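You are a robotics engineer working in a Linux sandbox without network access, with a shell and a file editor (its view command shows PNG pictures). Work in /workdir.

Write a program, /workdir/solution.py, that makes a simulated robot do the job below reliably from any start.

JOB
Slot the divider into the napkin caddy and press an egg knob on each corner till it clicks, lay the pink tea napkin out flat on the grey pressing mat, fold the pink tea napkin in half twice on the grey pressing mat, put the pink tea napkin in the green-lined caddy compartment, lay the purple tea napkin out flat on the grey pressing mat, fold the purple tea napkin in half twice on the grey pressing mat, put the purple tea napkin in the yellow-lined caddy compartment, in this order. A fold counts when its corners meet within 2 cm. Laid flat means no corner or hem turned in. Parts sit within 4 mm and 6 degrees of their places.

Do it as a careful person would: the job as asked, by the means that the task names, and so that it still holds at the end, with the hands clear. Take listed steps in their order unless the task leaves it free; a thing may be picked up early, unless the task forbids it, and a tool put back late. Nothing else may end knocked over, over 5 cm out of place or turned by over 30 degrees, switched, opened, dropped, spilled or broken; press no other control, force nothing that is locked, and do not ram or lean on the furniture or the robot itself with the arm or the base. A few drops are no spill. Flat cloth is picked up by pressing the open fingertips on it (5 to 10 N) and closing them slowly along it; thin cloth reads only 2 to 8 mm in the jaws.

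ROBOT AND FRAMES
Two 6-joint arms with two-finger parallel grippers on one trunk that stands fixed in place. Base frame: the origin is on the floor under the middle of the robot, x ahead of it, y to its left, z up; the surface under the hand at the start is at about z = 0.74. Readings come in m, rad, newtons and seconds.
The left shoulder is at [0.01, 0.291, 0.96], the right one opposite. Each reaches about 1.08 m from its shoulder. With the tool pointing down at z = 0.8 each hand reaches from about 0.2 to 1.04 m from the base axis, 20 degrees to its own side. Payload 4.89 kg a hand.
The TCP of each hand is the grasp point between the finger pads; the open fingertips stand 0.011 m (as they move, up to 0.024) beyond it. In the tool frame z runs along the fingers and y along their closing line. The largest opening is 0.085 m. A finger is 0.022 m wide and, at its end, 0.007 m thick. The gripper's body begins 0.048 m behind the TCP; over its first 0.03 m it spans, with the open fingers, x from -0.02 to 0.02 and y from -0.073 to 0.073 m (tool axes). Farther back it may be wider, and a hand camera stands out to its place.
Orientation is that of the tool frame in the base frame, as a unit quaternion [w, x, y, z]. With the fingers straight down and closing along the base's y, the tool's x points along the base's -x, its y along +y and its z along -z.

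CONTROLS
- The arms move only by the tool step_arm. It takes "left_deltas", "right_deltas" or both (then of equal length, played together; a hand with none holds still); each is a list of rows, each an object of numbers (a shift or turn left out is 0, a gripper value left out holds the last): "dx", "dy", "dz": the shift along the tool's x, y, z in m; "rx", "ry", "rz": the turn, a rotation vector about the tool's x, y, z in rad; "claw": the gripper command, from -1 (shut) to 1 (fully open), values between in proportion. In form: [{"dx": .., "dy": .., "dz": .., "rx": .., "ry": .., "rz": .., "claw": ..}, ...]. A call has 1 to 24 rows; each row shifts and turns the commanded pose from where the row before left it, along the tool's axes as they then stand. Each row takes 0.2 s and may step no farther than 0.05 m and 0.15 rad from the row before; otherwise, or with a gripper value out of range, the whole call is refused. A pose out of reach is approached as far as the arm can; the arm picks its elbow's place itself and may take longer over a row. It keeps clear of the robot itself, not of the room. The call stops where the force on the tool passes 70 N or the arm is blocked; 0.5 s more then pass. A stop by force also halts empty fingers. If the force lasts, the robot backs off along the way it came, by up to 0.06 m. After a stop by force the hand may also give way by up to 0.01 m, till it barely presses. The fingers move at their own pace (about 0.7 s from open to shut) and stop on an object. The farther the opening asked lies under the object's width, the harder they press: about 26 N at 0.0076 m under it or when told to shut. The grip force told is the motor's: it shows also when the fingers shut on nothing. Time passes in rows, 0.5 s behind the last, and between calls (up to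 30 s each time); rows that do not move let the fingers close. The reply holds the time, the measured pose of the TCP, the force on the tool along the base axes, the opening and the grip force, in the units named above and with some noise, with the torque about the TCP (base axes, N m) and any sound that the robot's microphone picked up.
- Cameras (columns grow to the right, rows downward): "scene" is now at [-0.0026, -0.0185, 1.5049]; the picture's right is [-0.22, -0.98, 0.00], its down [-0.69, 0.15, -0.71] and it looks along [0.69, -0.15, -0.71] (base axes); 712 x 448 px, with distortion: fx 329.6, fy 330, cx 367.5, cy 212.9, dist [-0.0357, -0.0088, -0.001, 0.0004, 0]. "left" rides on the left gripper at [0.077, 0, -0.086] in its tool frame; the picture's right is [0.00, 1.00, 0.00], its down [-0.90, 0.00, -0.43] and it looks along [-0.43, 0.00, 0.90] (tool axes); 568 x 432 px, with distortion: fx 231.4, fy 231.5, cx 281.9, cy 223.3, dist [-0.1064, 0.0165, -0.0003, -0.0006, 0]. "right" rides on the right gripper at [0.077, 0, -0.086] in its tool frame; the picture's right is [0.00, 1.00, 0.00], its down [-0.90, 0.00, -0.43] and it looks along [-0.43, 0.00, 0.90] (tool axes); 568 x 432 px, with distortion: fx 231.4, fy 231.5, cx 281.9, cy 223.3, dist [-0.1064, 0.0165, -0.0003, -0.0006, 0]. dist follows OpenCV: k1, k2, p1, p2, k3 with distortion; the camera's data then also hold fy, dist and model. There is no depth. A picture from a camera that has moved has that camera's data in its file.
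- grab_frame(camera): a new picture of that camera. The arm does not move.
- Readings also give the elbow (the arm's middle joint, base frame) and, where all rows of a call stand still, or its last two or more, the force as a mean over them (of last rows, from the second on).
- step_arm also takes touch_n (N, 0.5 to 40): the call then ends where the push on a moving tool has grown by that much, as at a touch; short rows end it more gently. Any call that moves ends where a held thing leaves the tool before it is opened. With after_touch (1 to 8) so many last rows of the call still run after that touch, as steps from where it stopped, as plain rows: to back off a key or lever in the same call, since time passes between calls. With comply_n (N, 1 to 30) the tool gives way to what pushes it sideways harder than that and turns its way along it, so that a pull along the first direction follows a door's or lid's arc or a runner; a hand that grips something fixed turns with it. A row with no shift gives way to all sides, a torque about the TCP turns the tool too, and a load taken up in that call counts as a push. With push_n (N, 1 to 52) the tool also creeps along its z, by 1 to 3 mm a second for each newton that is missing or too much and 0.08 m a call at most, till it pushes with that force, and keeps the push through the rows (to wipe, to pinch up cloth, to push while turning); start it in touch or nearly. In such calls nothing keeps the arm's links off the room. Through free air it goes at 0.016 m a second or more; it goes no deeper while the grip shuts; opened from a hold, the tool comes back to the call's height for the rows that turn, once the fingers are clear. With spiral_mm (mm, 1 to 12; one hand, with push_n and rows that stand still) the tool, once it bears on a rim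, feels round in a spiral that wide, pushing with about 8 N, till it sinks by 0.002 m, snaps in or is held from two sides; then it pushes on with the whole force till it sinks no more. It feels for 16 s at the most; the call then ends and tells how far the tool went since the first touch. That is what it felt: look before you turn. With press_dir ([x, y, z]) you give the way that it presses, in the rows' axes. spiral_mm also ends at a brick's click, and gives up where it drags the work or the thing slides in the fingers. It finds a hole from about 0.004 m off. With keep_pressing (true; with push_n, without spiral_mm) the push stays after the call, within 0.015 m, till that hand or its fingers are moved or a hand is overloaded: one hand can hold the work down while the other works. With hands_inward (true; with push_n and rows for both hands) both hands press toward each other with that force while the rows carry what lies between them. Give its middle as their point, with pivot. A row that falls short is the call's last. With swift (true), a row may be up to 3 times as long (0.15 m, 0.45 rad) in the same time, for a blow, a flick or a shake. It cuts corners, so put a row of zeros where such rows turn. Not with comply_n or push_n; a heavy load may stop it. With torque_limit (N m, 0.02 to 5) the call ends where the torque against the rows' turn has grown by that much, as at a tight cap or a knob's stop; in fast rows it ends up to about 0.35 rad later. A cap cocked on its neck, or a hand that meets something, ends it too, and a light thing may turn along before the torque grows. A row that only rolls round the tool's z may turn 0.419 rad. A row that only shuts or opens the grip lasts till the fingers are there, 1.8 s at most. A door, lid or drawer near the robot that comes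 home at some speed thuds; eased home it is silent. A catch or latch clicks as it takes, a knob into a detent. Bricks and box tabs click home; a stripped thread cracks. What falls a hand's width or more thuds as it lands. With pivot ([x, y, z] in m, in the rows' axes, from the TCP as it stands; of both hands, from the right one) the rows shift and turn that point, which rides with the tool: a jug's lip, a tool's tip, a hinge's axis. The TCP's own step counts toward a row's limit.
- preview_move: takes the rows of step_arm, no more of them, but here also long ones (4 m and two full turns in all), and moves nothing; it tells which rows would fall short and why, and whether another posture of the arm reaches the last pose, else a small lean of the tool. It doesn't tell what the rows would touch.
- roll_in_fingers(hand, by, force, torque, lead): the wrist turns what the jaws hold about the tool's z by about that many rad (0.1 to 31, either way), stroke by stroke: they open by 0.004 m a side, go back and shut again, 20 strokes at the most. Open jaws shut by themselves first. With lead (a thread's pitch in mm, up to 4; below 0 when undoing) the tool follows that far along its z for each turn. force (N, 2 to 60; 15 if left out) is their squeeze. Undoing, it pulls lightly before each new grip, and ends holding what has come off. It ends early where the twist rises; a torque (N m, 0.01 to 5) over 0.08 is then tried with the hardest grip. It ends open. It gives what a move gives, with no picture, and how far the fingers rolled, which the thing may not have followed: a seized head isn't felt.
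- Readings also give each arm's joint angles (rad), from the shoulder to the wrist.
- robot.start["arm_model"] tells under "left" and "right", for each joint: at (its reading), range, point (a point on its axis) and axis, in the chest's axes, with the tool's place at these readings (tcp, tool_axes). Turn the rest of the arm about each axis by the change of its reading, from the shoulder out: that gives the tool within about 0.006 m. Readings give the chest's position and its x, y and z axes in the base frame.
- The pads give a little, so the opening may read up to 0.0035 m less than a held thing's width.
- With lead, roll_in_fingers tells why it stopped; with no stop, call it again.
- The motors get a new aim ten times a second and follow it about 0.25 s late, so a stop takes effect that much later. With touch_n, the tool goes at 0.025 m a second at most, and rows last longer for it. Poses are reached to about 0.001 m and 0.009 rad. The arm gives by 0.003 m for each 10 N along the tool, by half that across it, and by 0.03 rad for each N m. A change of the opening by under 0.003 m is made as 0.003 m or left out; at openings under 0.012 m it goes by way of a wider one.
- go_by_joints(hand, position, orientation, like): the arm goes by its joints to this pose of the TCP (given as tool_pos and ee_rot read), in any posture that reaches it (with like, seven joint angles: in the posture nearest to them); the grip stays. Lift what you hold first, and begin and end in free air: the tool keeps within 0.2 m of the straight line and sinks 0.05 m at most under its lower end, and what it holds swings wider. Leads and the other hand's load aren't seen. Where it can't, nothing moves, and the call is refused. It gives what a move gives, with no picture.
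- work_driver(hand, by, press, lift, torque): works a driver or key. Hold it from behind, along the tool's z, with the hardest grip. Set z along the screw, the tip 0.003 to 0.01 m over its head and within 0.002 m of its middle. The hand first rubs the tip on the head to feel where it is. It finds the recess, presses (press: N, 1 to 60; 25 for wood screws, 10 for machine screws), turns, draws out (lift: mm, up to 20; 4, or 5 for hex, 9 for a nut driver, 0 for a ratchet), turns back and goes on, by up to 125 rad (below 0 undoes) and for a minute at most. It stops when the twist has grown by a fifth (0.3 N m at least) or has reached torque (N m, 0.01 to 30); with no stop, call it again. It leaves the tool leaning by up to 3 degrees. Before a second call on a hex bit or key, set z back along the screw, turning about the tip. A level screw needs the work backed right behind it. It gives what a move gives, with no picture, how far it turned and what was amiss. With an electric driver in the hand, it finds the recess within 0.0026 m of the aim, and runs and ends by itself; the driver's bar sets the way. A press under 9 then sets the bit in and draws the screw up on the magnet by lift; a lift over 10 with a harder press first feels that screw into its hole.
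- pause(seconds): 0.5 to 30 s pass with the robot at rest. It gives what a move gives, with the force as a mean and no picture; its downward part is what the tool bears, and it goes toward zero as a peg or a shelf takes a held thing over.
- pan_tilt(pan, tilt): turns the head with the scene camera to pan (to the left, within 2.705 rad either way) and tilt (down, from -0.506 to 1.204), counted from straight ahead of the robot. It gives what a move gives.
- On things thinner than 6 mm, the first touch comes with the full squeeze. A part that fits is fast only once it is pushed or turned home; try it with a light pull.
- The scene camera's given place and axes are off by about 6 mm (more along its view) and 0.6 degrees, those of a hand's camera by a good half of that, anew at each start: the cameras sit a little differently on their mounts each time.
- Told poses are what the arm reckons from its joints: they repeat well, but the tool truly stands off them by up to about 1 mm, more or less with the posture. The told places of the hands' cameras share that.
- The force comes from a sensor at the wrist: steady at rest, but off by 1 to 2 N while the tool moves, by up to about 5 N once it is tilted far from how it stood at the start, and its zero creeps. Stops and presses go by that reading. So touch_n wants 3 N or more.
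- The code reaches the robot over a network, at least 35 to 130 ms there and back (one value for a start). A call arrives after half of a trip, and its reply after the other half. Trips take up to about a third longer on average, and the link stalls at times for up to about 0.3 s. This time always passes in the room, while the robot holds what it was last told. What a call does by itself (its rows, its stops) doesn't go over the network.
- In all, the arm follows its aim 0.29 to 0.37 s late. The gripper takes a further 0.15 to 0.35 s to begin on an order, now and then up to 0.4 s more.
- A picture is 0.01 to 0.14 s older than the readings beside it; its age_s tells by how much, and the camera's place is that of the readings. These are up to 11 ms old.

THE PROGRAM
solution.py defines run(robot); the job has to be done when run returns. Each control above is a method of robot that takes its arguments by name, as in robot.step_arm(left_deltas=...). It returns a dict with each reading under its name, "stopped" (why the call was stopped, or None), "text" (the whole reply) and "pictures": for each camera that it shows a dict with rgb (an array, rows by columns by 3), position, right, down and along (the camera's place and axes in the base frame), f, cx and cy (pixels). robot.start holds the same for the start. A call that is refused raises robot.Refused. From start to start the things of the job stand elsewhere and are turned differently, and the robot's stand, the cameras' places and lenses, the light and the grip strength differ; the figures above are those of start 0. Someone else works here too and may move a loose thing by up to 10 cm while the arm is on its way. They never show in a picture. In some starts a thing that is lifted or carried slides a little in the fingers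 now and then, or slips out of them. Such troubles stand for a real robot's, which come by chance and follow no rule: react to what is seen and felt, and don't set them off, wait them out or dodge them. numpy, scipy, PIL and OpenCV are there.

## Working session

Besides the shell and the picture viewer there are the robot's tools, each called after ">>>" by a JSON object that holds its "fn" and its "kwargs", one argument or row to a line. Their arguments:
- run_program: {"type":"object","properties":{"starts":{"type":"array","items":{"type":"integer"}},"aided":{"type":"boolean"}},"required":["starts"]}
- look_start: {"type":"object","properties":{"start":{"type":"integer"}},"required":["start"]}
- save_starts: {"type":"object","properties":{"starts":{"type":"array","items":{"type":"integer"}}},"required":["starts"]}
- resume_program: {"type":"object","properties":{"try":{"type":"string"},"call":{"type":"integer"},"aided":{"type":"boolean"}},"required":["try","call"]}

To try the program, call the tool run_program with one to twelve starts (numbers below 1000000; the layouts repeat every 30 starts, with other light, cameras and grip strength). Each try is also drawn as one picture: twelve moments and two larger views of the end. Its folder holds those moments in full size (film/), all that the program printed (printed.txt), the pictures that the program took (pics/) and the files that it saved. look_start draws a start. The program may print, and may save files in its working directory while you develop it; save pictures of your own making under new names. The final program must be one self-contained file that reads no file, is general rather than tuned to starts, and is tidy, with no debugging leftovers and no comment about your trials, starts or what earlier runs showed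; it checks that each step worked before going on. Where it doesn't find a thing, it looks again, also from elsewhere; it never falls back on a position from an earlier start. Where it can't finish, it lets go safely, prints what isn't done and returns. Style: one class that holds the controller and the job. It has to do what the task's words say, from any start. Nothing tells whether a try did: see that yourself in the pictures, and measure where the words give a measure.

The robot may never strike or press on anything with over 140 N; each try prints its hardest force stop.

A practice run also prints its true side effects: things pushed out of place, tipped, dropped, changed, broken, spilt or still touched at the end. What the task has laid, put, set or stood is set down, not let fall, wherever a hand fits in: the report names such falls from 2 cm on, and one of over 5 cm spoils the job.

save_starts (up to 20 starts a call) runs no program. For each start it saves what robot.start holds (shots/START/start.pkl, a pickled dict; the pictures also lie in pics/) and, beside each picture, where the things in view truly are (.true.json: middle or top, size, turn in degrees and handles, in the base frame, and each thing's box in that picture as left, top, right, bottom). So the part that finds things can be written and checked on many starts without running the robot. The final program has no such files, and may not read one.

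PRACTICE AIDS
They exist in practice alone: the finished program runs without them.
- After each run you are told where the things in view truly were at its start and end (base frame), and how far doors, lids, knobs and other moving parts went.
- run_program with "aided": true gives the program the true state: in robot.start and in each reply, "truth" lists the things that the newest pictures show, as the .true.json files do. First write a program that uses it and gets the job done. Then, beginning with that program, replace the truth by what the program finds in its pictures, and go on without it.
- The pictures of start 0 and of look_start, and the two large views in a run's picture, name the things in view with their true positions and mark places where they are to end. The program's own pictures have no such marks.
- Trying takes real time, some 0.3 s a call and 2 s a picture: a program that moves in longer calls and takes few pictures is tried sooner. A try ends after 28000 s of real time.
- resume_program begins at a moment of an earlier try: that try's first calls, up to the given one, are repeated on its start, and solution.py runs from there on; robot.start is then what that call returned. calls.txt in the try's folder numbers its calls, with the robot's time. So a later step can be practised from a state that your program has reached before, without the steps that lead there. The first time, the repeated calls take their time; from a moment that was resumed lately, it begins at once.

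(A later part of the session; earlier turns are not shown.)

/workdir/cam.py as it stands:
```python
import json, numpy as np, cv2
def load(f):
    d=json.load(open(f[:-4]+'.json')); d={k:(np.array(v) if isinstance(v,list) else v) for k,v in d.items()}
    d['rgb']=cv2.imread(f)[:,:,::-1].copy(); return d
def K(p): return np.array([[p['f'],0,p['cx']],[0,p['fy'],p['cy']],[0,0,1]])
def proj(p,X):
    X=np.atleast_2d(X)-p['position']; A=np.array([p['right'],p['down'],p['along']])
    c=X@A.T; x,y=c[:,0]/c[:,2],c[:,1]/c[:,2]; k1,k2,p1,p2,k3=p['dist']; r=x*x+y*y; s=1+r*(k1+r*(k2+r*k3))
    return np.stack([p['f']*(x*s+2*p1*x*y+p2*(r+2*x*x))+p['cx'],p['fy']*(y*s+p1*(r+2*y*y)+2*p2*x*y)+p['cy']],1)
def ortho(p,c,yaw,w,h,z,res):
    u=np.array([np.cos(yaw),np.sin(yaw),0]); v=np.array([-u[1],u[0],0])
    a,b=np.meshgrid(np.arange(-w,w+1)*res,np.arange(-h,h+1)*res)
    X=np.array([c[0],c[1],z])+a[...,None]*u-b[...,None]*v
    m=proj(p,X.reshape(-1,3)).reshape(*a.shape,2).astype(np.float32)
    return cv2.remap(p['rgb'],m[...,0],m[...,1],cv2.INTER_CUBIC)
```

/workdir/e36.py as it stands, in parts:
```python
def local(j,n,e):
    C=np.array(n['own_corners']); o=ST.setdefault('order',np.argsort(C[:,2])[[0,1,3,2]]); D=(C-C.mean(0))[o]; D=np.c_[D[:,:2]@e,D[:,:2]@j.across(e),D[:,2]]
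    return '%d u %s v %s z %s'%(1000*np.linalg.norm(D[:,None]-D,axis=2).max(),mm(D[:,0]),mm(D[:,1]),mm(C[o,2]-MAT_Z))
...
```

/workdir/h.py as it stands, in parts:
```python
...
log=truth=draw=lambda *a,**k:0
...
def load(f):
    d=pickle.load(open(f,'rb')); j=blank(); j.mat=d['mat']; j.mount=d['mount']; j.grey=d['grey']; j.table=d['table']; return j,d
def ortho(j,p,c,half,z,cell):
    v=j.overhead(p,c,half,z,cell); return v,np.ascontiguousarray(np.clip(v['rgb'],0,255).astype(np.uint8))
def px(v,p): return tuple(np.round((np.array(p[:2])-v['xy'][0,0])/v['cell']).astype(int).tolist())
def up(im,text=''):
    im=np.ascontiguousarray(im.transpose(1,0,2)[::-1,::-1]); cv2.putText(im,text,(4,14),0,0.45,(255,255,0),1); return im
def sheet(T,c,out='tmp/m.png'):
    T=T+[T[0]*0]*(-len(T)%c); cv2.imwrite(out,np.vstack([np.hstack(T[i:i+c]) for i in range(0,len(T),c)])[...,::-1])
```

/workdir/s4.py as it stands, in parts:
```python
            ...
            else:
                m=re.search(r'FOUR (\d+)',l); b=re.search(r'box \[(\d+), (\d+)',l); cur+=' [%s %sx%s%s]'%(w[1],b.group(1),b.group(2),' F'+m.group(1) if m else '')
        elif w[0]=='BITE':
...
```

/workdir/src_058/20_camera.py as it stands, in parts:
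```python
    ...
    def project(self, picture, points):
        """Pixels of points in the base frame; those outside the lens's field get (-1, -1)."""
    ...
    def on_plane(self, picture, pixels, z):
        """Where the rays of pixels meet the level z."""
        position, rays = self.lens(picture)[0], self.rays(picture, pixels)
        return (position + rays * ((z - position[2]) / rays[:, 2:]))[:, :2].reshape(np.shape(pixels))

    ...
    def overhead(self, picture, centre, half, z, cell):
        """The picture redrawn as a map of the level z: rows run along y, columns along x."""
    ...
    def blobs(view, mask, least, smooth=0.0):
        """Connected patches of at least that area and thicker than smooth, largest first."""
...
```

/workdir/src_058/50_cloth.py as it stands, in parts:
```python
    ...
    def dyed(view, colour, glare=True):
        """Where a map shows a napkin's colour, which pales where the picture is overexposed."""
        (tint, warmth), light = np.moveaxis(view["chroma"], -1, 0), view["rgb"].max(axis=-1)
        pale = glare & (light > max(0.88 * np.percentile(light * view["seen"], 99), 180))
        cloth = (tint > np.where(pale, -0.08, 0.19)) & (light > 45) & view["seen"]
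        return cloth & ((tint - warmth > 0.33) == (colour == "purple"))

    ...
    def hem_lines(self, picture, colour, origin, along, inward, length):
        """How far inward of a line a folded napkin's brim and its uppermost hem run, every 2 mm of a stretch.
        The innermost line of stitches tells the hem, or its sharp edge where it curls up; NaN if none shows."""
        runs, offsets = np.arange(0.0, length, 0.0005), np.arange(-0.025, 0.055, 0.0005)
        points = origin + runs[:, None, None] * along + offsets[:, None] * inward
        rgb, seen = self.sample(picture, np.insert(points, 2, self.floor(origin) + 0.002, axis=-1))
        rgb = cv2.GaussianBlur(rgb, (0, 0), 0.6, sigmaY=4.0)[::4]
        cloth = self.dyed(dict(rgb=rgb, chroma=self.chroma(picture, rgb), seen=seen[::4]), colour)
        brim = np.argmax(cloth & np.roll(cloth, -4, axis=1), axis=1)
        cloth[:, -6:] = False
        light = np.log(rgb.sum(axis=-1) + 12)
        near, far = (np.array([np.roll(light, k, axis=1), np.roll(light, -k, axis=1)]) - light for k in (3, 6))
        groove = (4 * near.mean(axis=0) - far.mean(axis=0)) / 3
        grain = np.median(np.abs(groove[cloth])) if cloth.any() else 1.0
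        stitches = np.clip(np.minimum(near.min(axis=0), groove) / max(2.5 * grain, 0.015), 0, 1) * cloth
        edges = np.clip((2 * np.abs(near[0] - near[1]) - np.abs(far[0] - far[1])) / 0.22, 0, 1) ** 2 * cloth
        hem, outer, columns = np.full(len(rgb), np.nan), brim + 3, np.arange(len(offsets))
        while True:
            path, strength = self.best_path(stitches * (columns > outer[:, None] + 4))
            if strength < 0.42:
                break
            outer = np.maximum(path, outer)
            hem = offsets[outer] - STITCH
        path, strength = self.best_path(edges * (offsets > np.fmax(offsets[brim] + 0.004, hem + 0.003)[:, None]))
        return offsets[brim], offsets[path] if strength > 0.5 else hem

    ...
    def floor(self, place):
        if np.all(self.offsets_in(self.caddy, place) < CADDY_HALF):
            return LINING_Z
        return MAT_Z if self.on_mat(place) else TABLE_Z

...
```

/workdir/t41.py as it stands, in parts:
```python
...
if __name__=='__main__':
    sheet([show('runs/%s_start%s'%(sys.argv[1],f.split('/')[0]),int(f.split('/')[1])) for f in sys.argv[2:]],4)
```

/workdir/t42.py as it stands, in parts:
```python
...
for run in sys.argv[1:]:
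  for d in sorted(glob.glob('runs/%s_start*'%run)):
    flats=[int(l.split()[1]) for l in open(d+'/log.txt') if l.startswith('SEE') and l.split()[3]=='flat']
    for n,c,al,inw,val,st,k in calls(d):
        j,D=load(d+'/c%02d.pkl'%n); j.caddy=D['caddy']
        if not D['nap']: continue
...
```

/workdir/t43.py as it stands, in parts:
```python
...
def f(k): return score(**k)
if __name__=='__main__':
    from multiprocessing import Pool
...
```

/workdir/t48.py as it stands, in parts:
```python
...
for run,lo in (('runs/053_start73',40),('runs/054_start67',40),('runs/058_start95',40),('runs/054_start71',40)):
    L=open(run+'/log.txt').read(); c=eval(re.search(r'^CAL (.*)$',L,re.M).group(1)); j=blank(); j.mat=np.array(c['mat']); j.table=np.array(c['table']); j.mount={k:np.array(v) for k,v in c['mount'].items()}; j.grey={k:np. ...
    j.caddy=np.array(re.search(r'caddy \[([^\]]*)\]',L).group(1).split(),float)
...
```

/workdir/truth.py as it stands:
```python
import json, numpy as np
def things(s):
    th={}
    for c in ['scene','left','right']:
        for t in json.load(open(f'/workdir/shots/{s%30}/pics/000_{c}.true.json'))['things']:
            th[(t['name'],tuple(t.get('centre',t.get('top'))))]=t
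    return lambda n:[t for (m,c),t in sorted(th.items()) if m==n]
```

```bash
cd /workdir; cat > t51.py <<'E'
from h import *
import re
# close-ups of corners_meet with truth
T=[]
for a in sys.argv[2:]:
    s,n=a.split('/'); d='runs/%s_start%s'%(sys.argv[1],s); j,D=load(d+'/c%02d.pkl'%int(n)); j.caddy=D['caddy']
    L=open(d+'/log.txt').read().split('\n'); i=[k for k,l in enumerate(L) if l.startswith('PEEK %d '%int(n))][0]
    g=[l for l in L[i:i+4] if l.startswith('GAPS')][0]; q=np.array(eval(g[g.index('] [')+2:])); corner,ways=q[:2],q[2:].reshape(2,2)
    z=j.floor(corner+.03*ways.sum(0))+.002; v,im=ortho(j,D['pic'],corner+.045*ways.sum(0),.08,z,.0004)
    im=np.clip((im-np.percentile(im,1))*1.25,0,255).astype(np.uint8)
    for inward,along in (ways,ways[::-1]):
        b,u=j.hem_lines(D['pic'],D['colour'],corner+.025*along,along,inward,.09)
        for k in range(0,len(b),3):
            for o,c in ((b[k],(0,255,0)),(u[k],(0,0,255))):
                if not np.isnan(o): cv2.circle(im,px(v,corner+(.025+.002*k)*along+o*inward),1,c,-1)
    for p in D['nap']['own_corners']: cv2.circle(im,px(v,j.on_plane(D['pic'],j.project(D['pic'],np.array(p)),z)),4,(255,255,255),1)
    T.append(up(im,a+' '+g[5:g.index('] [')+1]+' F'+re.search(r'FOUR (\d+)',L[i]).group(1)))
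sheet(T,4)
E
python3 t51.py 058 92/24 93/37 95/18 95/40 99/20 101/17 100/49 100/32 96/35 98/19 98/38 99/60
```

```text
(no output)
```

View /workdir/tmp/m.png

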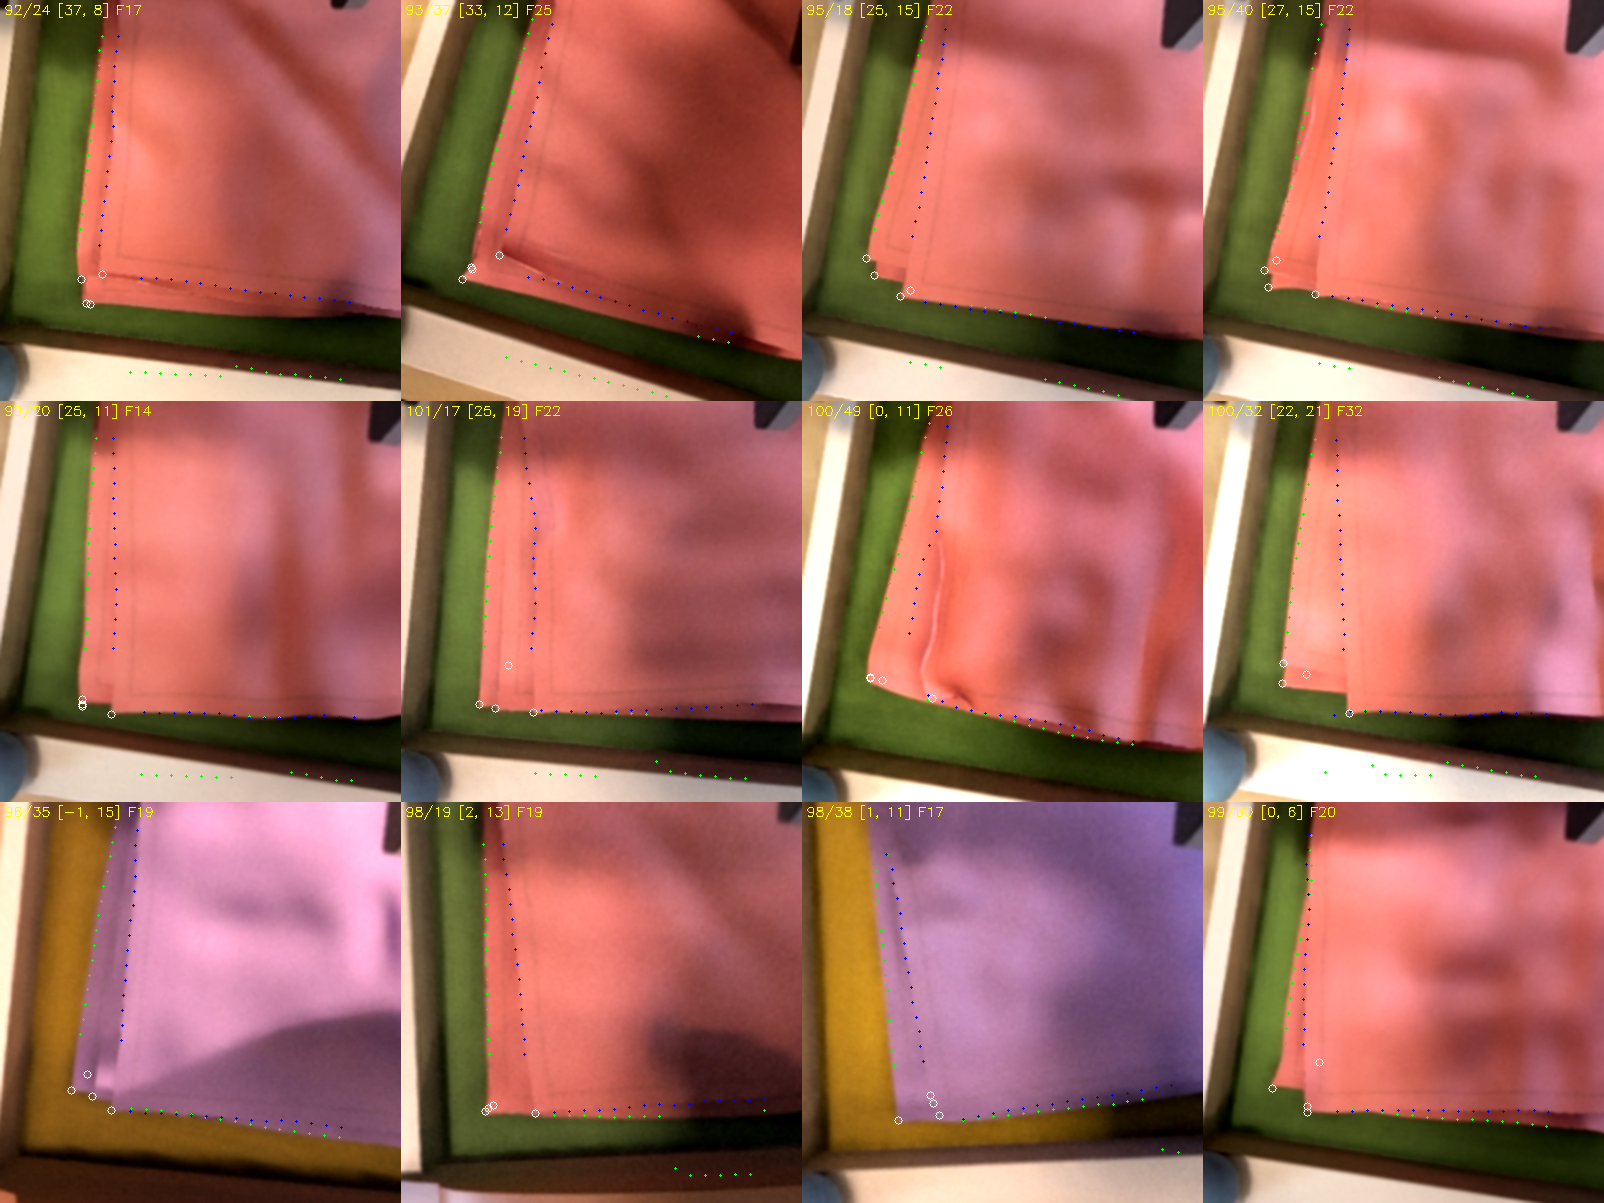

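```bash
cd /workdir; python3 - <<'E'
p='src/50_cloth.py'; s=open(p).read()
s=s.replace('''        brim = np.argmax(cloth & np.roll(cloth, -4, axis=1), axis=1)
        cloth[:, -6:] = False
''','''        bare = ~cloth & ~np.roll(cloth, 4, axis=1) & (offsets < 0.02)
        brim = np.where(bare, np.arange(len(offsets)) + 1, 0).max(axis=1)
        cloth[:, -6:] = False
''')
open(p,'w').write(s)
E
cat > t52.py <<'E'
from h import *
import re
def samples(runs):
  for d in sorted(sum((glob.glob('runs/%s_start*'%r) for r in runs),[])):
    L=[l for l in open(d+'/log.txt') if not l.startswith('  .')]
    for i,l in enumerate(L):
        if l.startswith('PEEK') and 'FOUR' in l and i+1<len(L) and L[i+1].startswith('GAPS') and '] [' in L[i+1]:
            g=L[i+1]; q=np.array(eval(g[g.index('] [')+2:])); n=int(l.split()[1]); j,D=load(d+'/c%02d.pkl'%n); j.caddy=D['caddy']
            yield '%s/%d'%(d[5:8]+'_'+d[14:],n),l.split()[2],j,D,q[:2],q[2:].reshape(2,2),int(re.search(r'FOUR (\d+)',l).group(1))
def tips(j,picture,colour,corner,ways):
    z=j.floor(corner+.03*ways.sum(0))+.004
    view=j.overhead(picture,corner+.02*ways.sum(0),.06,z,.0005)
    patch=max(j.blobs(view,j.dyed(view,colour),.001,.003),key=lambda p:p[120,120]).astype(np.uint8)
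    c=cv2.findContours(patch,cv2.RETR_EXTERNAL,cv2.CHAIN_APPROX_NONE)[0][0][::-1,0]; o=view['xy'][c[:,1],c[:,0]]
    a,b=np.roll(o,-8,0)-o,o-np.roll(o,8,0); turn=np.arctan2(b[:,0]*a[:,1]-b[:,1]*a[:,0],(a*b).sum(1))
    return o[(turn>.6)&(turn>=np.max([np.roll(turn,k) for k in range(-6,7)],0))&(np.linalg.norm(o-corner,axis=1)<.036)],z
def top(j,picture,colour,corner,ways):
    offs=[]
    for inward,along in (ways,ways[::-1]):
        b,u=j.hem_lines(picture,colour,corner+.025*along,along,inward,.09)
        x=.025+.002*np.arange(len(u)); offs.append(np.polyval(np.polyfit(x[:22],u[:22],1),.008) if not np.isnan(u).any() else np.nan)
    return corner+np.array(offs)@ways
if __name__=='__main__':
  T=[];R=[]
  for name,st,j,D,corner,ways,F in samples(sys.argv[1:]):
    P,z=tips(j,D['pic'],D['colour'],corner,ways); t=top(j,D['pic'],D['colour'],corner,ways); A=np.vstack([P,t]); S=1000*np.linalg.norm(A[:,None]-A,axis=2).max()
    C=np.array(D['nap']['own_corners']); xy=1000*np.linalg.norm(C[:,None,:2]-C[:,:2],axis=2).max(); R.append((S,F,xy,name,st))
    v,im=ortho(j,D['pic'],corner+.015*ways.sum(0),.04,z,.0004)
    for p in P: cv2.circle(im,px(v,p),2,(0,255,0),-1)
    if not np.isnan(t).any(): cv2.circle(im,px(v,t),2,(0,0,255),-1)
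    for p in C: cv2.circle(im,px(v,j.on_plane(D['pic'],j.project(D['pic'],p),z)),4,(255,255,255),1)
    T.append((S,up(im,'%s S%.0f F%d'%(name[4:],S,F))))
  T=[t for s,t in sorted(T,key=lambda t:np.nan_to_num(t[0],nan=99))]; sheet(T[:48],8)
  for st in ('fold2','stow'): print(st,' '.join('%.0f:%d(%.0f)'%r[:3] for r in sorted(R,key=lambda t:np.nan_to_num(t[0],nan=99)) if r[4]==st))
E
python3 t52.py 058
```

```text
fold2 0:11(9) 1:25(26) 2:12(11) 3:13(10) 4:13(12) 7:11(11) 7:16(16) 7:13(13) 8:19(20) 8:19(20) 9:22(15) 10:14(11) 10:20(21) 11:17(15) 14:15(16) 15:18(19) 18:26(22) 19:19(19) 22:18(17) 28:25(26) 30:22(17)
stow 5:12(9) 9:14(13) 9:26(26) 11:15(15) 12:17(15) 12:17(17) 13:14(13) 13:25(19) 15:19(19) 16:16(16) 17:20(21) 17:18(17) 18:19(18) 19:22(22) 20:22(21) 23:22(21) 35:32(32)
```

View /workdir/tmp/m.png

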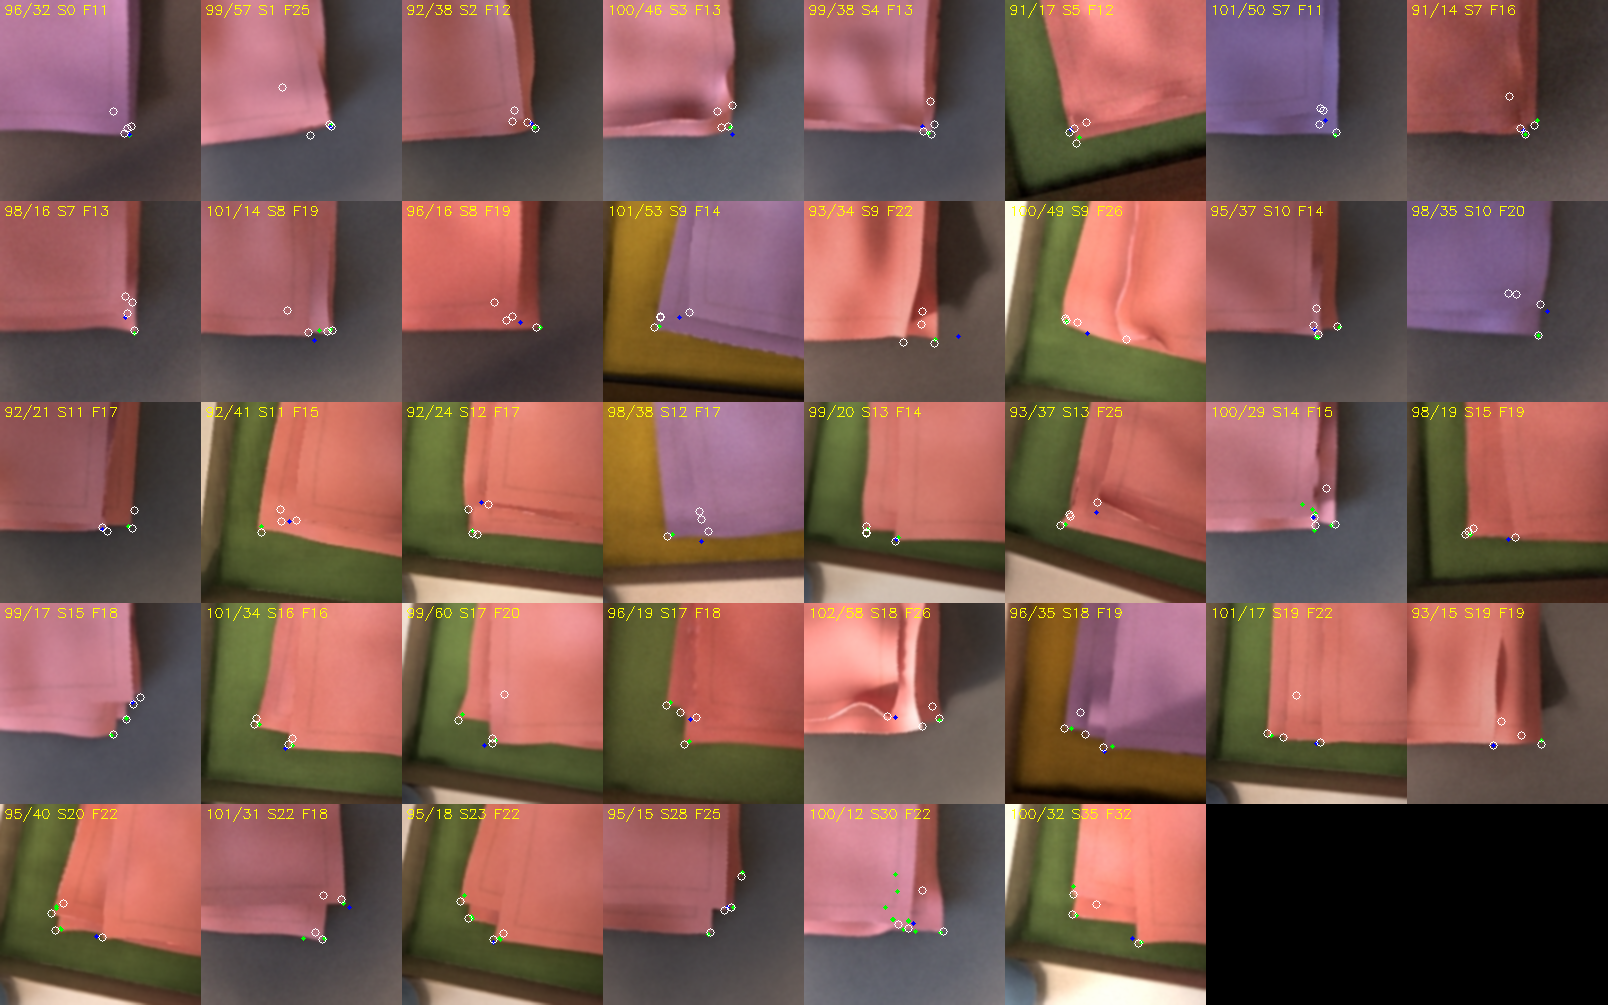

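```bash
cd /workdir; wc -l src/*; cat src/70_fold.py
```

```text
   92 src/00_head.py
  200 src/10_motion.py
  213 src/20_camera.py
  122 src/30_survey.py
  311 src/40_assembly.py
  330 src/50_cloth.py
  170 src/60_flatten.py
  215 src/70_fold.py
    3 src/99_run.py
 1656 total
    # -------------------------------------------------------------- folding

    def corners_of(self, outline):
        """The outline's corners as [[near left, near right], [far left, far right]]."""
        corners = self.quadrangle(outline)
        first = int(np.argmin(corners[:, 0] + np.roll(corners, -1, axis=0)[:, 0]))
        return np.roll(corners, -first, axis=0)[[[0, 1], [3, 2]]]

    def is_folded(self, outline, times):
        """Whether an outline has the shape of the napkin folded in half so many times."""
        excess = 2 * self.box(outline)[1] - NAPKIN / np.array([times, 2])
        return np.all(np.abs(excess - 0.004) < 0.028) and abs(self.spread(outline) * 2 ** times - 1.02) < 0.17

    def fold(self, ends, stroke, choices):
        """Pinch both ends of a fold line, lift the halves off the mat and lay them down one on the other,
        the crest ahead. Returns the hand that had the first end, or None if a hand missed or lost the cloth."""
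        x = np.clip(0.64, self.mat[0] - 0.02, self.mat[0] + 0.13)
        for hand, points in zip(HANDS, (ends, ends[::-1])):
            turn = self.wrap(np.pi / 2 - self.bearing(points[0] - points[1]))
            track = partial(self.drag_track, turn=turn, length=NAPKIN / 2, x=x, y=self.mat[1], tilt=CREST_TILT)
            grips = self.pair_grips(points, self.across(self.unit(points[0] - points[1])), stroke, track, choices)
            if grips and abs(turn) < 2.0:
                self.park()
                return hand if self.drag(grips, stroke, track) else None
        return None

    def fold_first(self, outline):
        """Fold the near half onto the far one, a little short of it."""
        near, far = self.corners_of(outline)
        outward = self.unit(near[0] + far[0] - near[1] - far[1])
        points = []
        for hand, start, end in zip(HANDS, near, far):
            half = (NAPKIN + np.linalg.norm(end - start)) / 4
            middle = start + (half - LEDGE / 2 - 0.001) * self.unit(end - start)
            points.append(self.brim(outline, middle, SIDE[hand] * outward) - 0.016 * SIDE[hand] * outward)
        return self.fold(points, PINCH, LEANS)

    def square_up(self, colour, outline):
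        """Slide the halved napkin's upper layer till its corners lie just short of the lower ones; True if they meet."""
        near, far = self.corners_of(outline)
        ahead = self.across(self.unit(near[1] - near[0]))
        left, apart = self.across(ahead), np.inf
        inward = np.array([-left, left])
        for attempt in range(4):
            places = dict(zip(HANDS, near + 0.035 * inward + 0.015 * ahead))
            pictures = self.peek(places, 0.16 - 0.012 * (attempt % 2), self.bearing(ahead))
            behind, beside = np.transpose([self.corner_gaps(picture, colour, corner, (ahead, way))
                                           for picture, corner, way in zip(pictures, near, inward)])
            if np.isnan(behind).any():
                continue
            beside = np.nan_to_num(beside)
            overshoot = np.clip(2 * (far - near) @ ahead - NAPKIN, 0.0, 0.02) * (behind < 0.002) * (attempt == 0)
            back, aside = LEDGE - behind + overshoot, beside[0] - beside[1]
            apart = np.hypot(behind, np.maximum(beside, abs(aside))).max()
            if attempt == 3 or max(*np.abs(back), abs(aside)) < 0.004:
                break
            points = near + (np.maximum(behind, 0)[:, None] + 0.028) * ahead + 0.025 * inward - aside / 2 * left
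            self.nudge(self.pair_grips(points, ahead, NUDGE), 1.1 * (np.outer(back, ahead) + aside * left))
        return apart < 0.018

    def middle_ledge(self, colour, hem, ahead):
        """Slide the upper layer till the lower one shows a narrow ledge at a point of the hem.
        Returns the place on that ledge for a fingertip, or None."""
        left = self.across(ahead)
        for attempt in range(3):
            picture, = self.peek({"right": hem + 0.01 * ahead}, 0.15 - 0.01 * attempt, self.bearing(ahead))
            lines = np.array(self.hem_lines(picture, colour, hem - 0.034 * left, left, ahead, 0.068))
            brim, upper = np.median(lines[:, np.r_[:9, -9:0]], axis=1)
            wanting = MIDDLE_LEDGE - (upper - brim)
            if abs(wanting) < 0.0035 or attempt == 2:
                break
            if not np.isnan(upper):
                grips = self.lone_grip(hem + (upper + 0.02) * ahead, ahead, NUDGE)
                self.nudge(grips, [(wanting + 0.0015 * np.sign(wanting)) * ahead])
        return None if np.isnan(upper) else hem + max(upper - 0.004, (brim + upper) / 2) * ahead

    def fold_second(self, colour, outline):
        """Fold the halved napkin across, with one pinch at its spine and one on the ledge of its lower layer,
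        which gathers the upper layer too. Returns the hand that had the spine, or None."""
        near, far = self.corners_of(outline)
        ahead = self.across(self.unit(near[1] - near[0]))
        hem = self.brim(outline, near.mean(axis=0), -ahead)
        spine = self.brim(outline, hem + (far.mean(axis=0) - hem) @ ahead * ahead, ahead)
        ledge = self.middle_ledge(colour, hem, ahead)
        if ledge is None:
            return None
        return self.fold([spine - 0.0155 * ahead, ledge + 0.0098 * ahead], WIDE_PINCH,
                         [leans for leans in LEANS if min(leans) > 0.2])

    def corners_meet(self, colour, outline, toward, slack):
        """Whether the quartered napkin's four sheets meet at its open corner, which lies toward a direction.
        A sheet out of place makes the outline too large, notches its corner or leaves a gap beside the top sheet."""
        corners = self.quadrangle(outline)
        index = int(np.argmax(corners @ toward))
        corner = corners[index]
        ways = np.array([self.unit(corners[index - step] - corner) for step in (1, 3)])
        notch = np.min((outline - corner) @ self.unit(ways.sum(axis=0)))
        if notch > 0.0095 + slack or 2 * self.box(outline)[1].max() > 0.168 + slack:
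            return False
        hand, place = "left" if corner[1] > 0.0 else "right", corner + 0.035 * ways.sum(axis=0)
        for turn in (0.0, 0.4, -0.4):
            picture, = self.peek({hand: place}, 0.165, self.outward(hand, place) + turn)
            gap = np.linalg.norm(self.corner_gaps(picture, colour, corner, ways))
            if not np.isnan(gap):
                return gap < 0.0135 + slack
        return False

    # -------------------------------------------------------------- stowing

    def compartment(self, colour):
        return np.append(self.placed(self.caddy, [COMPARTMENT if colour == "pink" else -COMPARTMENT, 0.0]), self.caddy[2])

    def towing_track(self, start, way, end, inward):
        """Low waypoints that tow the folded napkin round from one place and direction to another, like a trailer."""
        first, last = start - TOW_LENGTH * way, end - TOW_LENGTH * inward
        handle = np.linalg.norm(last - first) / 2
        knots = np.array([first, first + handle * way, last - handle * inward, last])
        track = []
        for share in np.linspace(0.0, 1.0, 13)[1:]:
            chord = knots
            while len(chord) > 2:
                chord = (1 - share) * chord[:-1] + share * chord[1:]
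            course = self.unit(chord[1] - chord[0])
            place = (1 - share) * chord[0] + share * chord[1] + TOW_LENGTH * course
            track.append((*place, 0.02, self.wrap(self.bearing(course) - self.bearing(way))))
        return track

    def stow(self, colour, outline):
        """Take the folded napkin by its crest, tow it to the caddy and draw it over the wall into its compartment.
        It never hangs free, so its sheets stay together. Returns the angle by which that turned it,
        or None if the hand missed or lost it."""
        near, far = self.corners_of(outline)
        normal = self.unit(np.sum(far - near, axis=0) + self.across(far[1] - far[0] + near[1] - near[0]))
        crest = self.brim(outline, far.mean(axis=0), normal)
        grips = {"right": (crest, normal, self.bearing(normal) + np.pi / 2, 0.0)}
        if not self.take(grips, CREST_PLOUGH):
            return None
        middle, hold = self.hold(grips, CREST_PLOUGH)
        centre, inward = self.compartment(colour)[:2], self.heading(self.wrap(self.caddy[2], np.pi) - np.pi / 2)
        track = self.towing_track(middle, normal, centre - 0.14 * inward, inward)
        turn, end = track[-1][3], 0.085 + CREST_PLOUGH.anchor
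        crossing = ((-0.124, 0.02), (-0.122, 0.05), (-0.115, 0.075), (-0.08, 0.075), (-0.01, 0.05),
                    (end + 0.008, 0.03), (end, 0.018))
        kept = self.carry(hold, track, 0.02) and \
            self.carry(hold, [(*(centre + way * inward), rise, turn) for way, rise in crossing], 0.02)
        self.release(hold)
        return turn if kept else None

    # ------------------------------------------------------------- the job

    def fold_twice(self, colour, outline, slack):
        """Fold the flat napkin into a quarter; returns its outline and the direction of its open corner, or None."""
        if not self.fold_first(outline):
            return None
        outline = self.see_napkin(colour, self.mat[:2])
        if not (self.is_folded(outline, 1) and self.on_mat(outline) and self.square_up(colour, outline)):
            return None
        hand = self.fold_second(colour, self.see_napkin(colour, outline.mean(axis=0)))
        if not hand:
            return None
        outline, toward = self.see_napkin(colour, outline.mean(axis=0)), np.array([-1.0, -SIDE[hand]])
        if self.is_folded(outline, 2) and self.on_mat(outline) and self.corners_meet(colour, outline, toward, slack):
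            return outline, toward
        return None

    def put_away(self, colour, outline, toward, slack):
        """Put the folded napkin in its compartment; True if it lies there, still folded."""
        for _ in range(3):
            self.locate_caddy()
            outline = self.see_napkin(colour, outline.mean(axis=0))
            if not (self.is_folded(outline, 2) and self.on_mat(outline)):
                return False
            turn = self.stow(colour, outline)
            if turn is not None:
                outline = self.see_napkin(colour, self.compartment(colour)[:2])
                inside = self.offsets_in(self.compartment(colour), outline).max() < 0.098
                return inside and self.is_folded(outline, 2) and \
                    self.corners_meet(colour, outline, self.placed(np.array([0, 0, turn]), toward), slack + 0.004)
        return False

    def do_napkin(self, colour):
        """Flatten, fold and stow a napkin, beginning anew whenever a check fails."""
        near = None
        for slack in np.linspace(0.0, 0.005, 7):
            folded = self.fold_twice(colour, self.flatten(colour, near), slack)
            if folded and self.put_away(colour, *folded, slack):
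                return
            near = self.napkin_place
        raise self.Stuck(f"the {colour} napkin did not stay folded")

    def set_down(self):
        """Lower whatever the hands hold onto the mat and let go of it."""
        for hand in filter(self.holding, HANDS):
            self.resync(hand)
            over = self.pose[hand].copy()
            over[:2] = self.mat[:2] + [0.0, SIDE[hand] * 0.1]
            self.travel({hand: self.within_reach(hand, over)})
            self.move({hand: [self.shifted(hand, MAT_Z - self.height(hand))]}, touch_n=4.0)
            self.let_go(hand, min(self.opening(hand) + 0.02, JAW))

    def run(self):
        steps = [("finding the mat", self.survey), ("slotting the divider", self.slot_divider),
                 ("pressing the egg knobs on", self.fit_eggs)]
        steps += [(f"flattening, folding and stowing the {colour} napkin", partial(self.do_napkin, colour))
                  for colour in ("pink", "purple")]
        for index, (_, step) in enumerate(steps):
            try:
                step()
            except (self.Stuck, self.robot.Refused) as trouble:
                print(f"Stopped: {trouble}. Not done: {'; '.join(name for name, _ in steps[index:])}.")
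                self.set_down()
                break
        else:
            print("The caddy is assembled and both napkins lie folded in their compartments.")
        self.park()
```

```bash
cd /workdir; cat t52.py; cat src/99_run.py; cat e34.py
```

```text
from h import *
import re
def samples(runs):
  for d in sorted(sum((glob.glob('runs/%s_start*'%r) for r in runs),[])):
    L=[l for l in open(d+'/log.txt') if not l.startswith('  .')]
    for i,l in enumerate(L):
        if l.startswith('PEEK') and 'FOUR' in l and i+1<len(L) and L[i+1].startswith('GAPS') and '] [' in L[i+1]:
            g=L[i+1]; q=np.array(eval(g[g.index('] [')+2:])); n=int(l.split()[1]); j,D=load(d+'/c%02d.pkl'%n); j.caddy=D['caddy']
            yield '%s/%d'%(d[5:8]+'_'+d[14:],n),l.split()[2],j,D,q[:2],q[2:].reshape(2,2),int(re.search(r'FOUR (\d+)',l).group(1))
def tips(j,picture,colour,corner,ways):
    z=j.floor(corner+.03*ways.sum(0))+.004
    view=j.overhead(picture,corner+.02*ways.sum(0),.06,z,.0005)
    patch=max(j.blobs(view,j.dyed(view,colour),.001,.003),key=lambda p:p[120,120]).astype(np.uint8)
    c=cv2.findContours(patch,cv2.RETR_EXTERNAL,cv2.CHAIN_APPROX_NONE)[0][0][::-1,0]; o=view['xy'][c[:,1],c[:,0]]
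    a,b=np.roll(o,-8,0)-o,o-np.roll(o,8,0); turn=np.arctan2(b[:,0]*a[:,1]-b[:,1]*a[:,0],(a*b).sum(1))
    return o[(turn>.6)&(turn>=np.max([np.roll(turn,k) for k in range(-6,7)],0))&(np.linalg.norm(o-corner,axis=1)<.036)],z
def top(j,picture,colour,corner,ways):
    offs=[]
    for inward,along in (ways,ways[::-1]):
        b,u=j.hem_lines(picture,colour,corner+.025*along,along,inward,.09)
        x=.025+.002*np.arange(len(u)); offs.append(np.polyval(np.polyfit(x[:22],u[:22],1),.008) if not np.isnan(u).any() else np.nan)
    return corner+np.array(offs)@ways
if __name__=='__main__':
  T=[];R=[]
  for name,st,j,D,corner,ways,F in samples(sys.argv[1:]):
    P,z=tips(j,D['pic'],D['colour'],corner,ways); t=top(j,D['pic'],D['colour'],corner,ways); A=np.vstack([P,t]); S=1000*np.linalg.norm(A[:,None]-A,axis=2).max()
    C=np.array(D['nap']['own_corners']); xy=1000*np.linalg.norm(C[:,None,:2]-C[:,:2],axis=2).max(); R.append((S,F,xy,name,st))
    v,im=ortho(j,D['pic'],corner+.015*ways.sum(0),.04,z,.0004)
    for p in P: cv2.circle(im,px(v,p),2,(0,255,0),-1)
    if not np.isnan(t).any(): cv2.circle(im,px(v,t),2,(0,0,255),-1)
    for p in C: cv2.circle(im,px(v,j.on_plane(D['pic'],j.project(D['pic'],p),z)),4,(255,255,255),1)
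    T.append((S,up(im,'%s S%.0f F%d'%(name[4:],S,F))))
  T=[t for s,t in sorted(T,key=lambda t:np.nan_to_num(t[0],nan=99))]; sheet(T[:48],8)
  for st in ('fold2','stow'): print(st,' '.join('%.0f:%d(%.0f)'%r[:3] for r in sorted(R,key=lambda t:np.nan_to_num(t[0],nan=99)) if r[4]==st))

def run(robot):
    Job(robot).run()
CAP[0]=2700
def run(robot): whole(robot)
```

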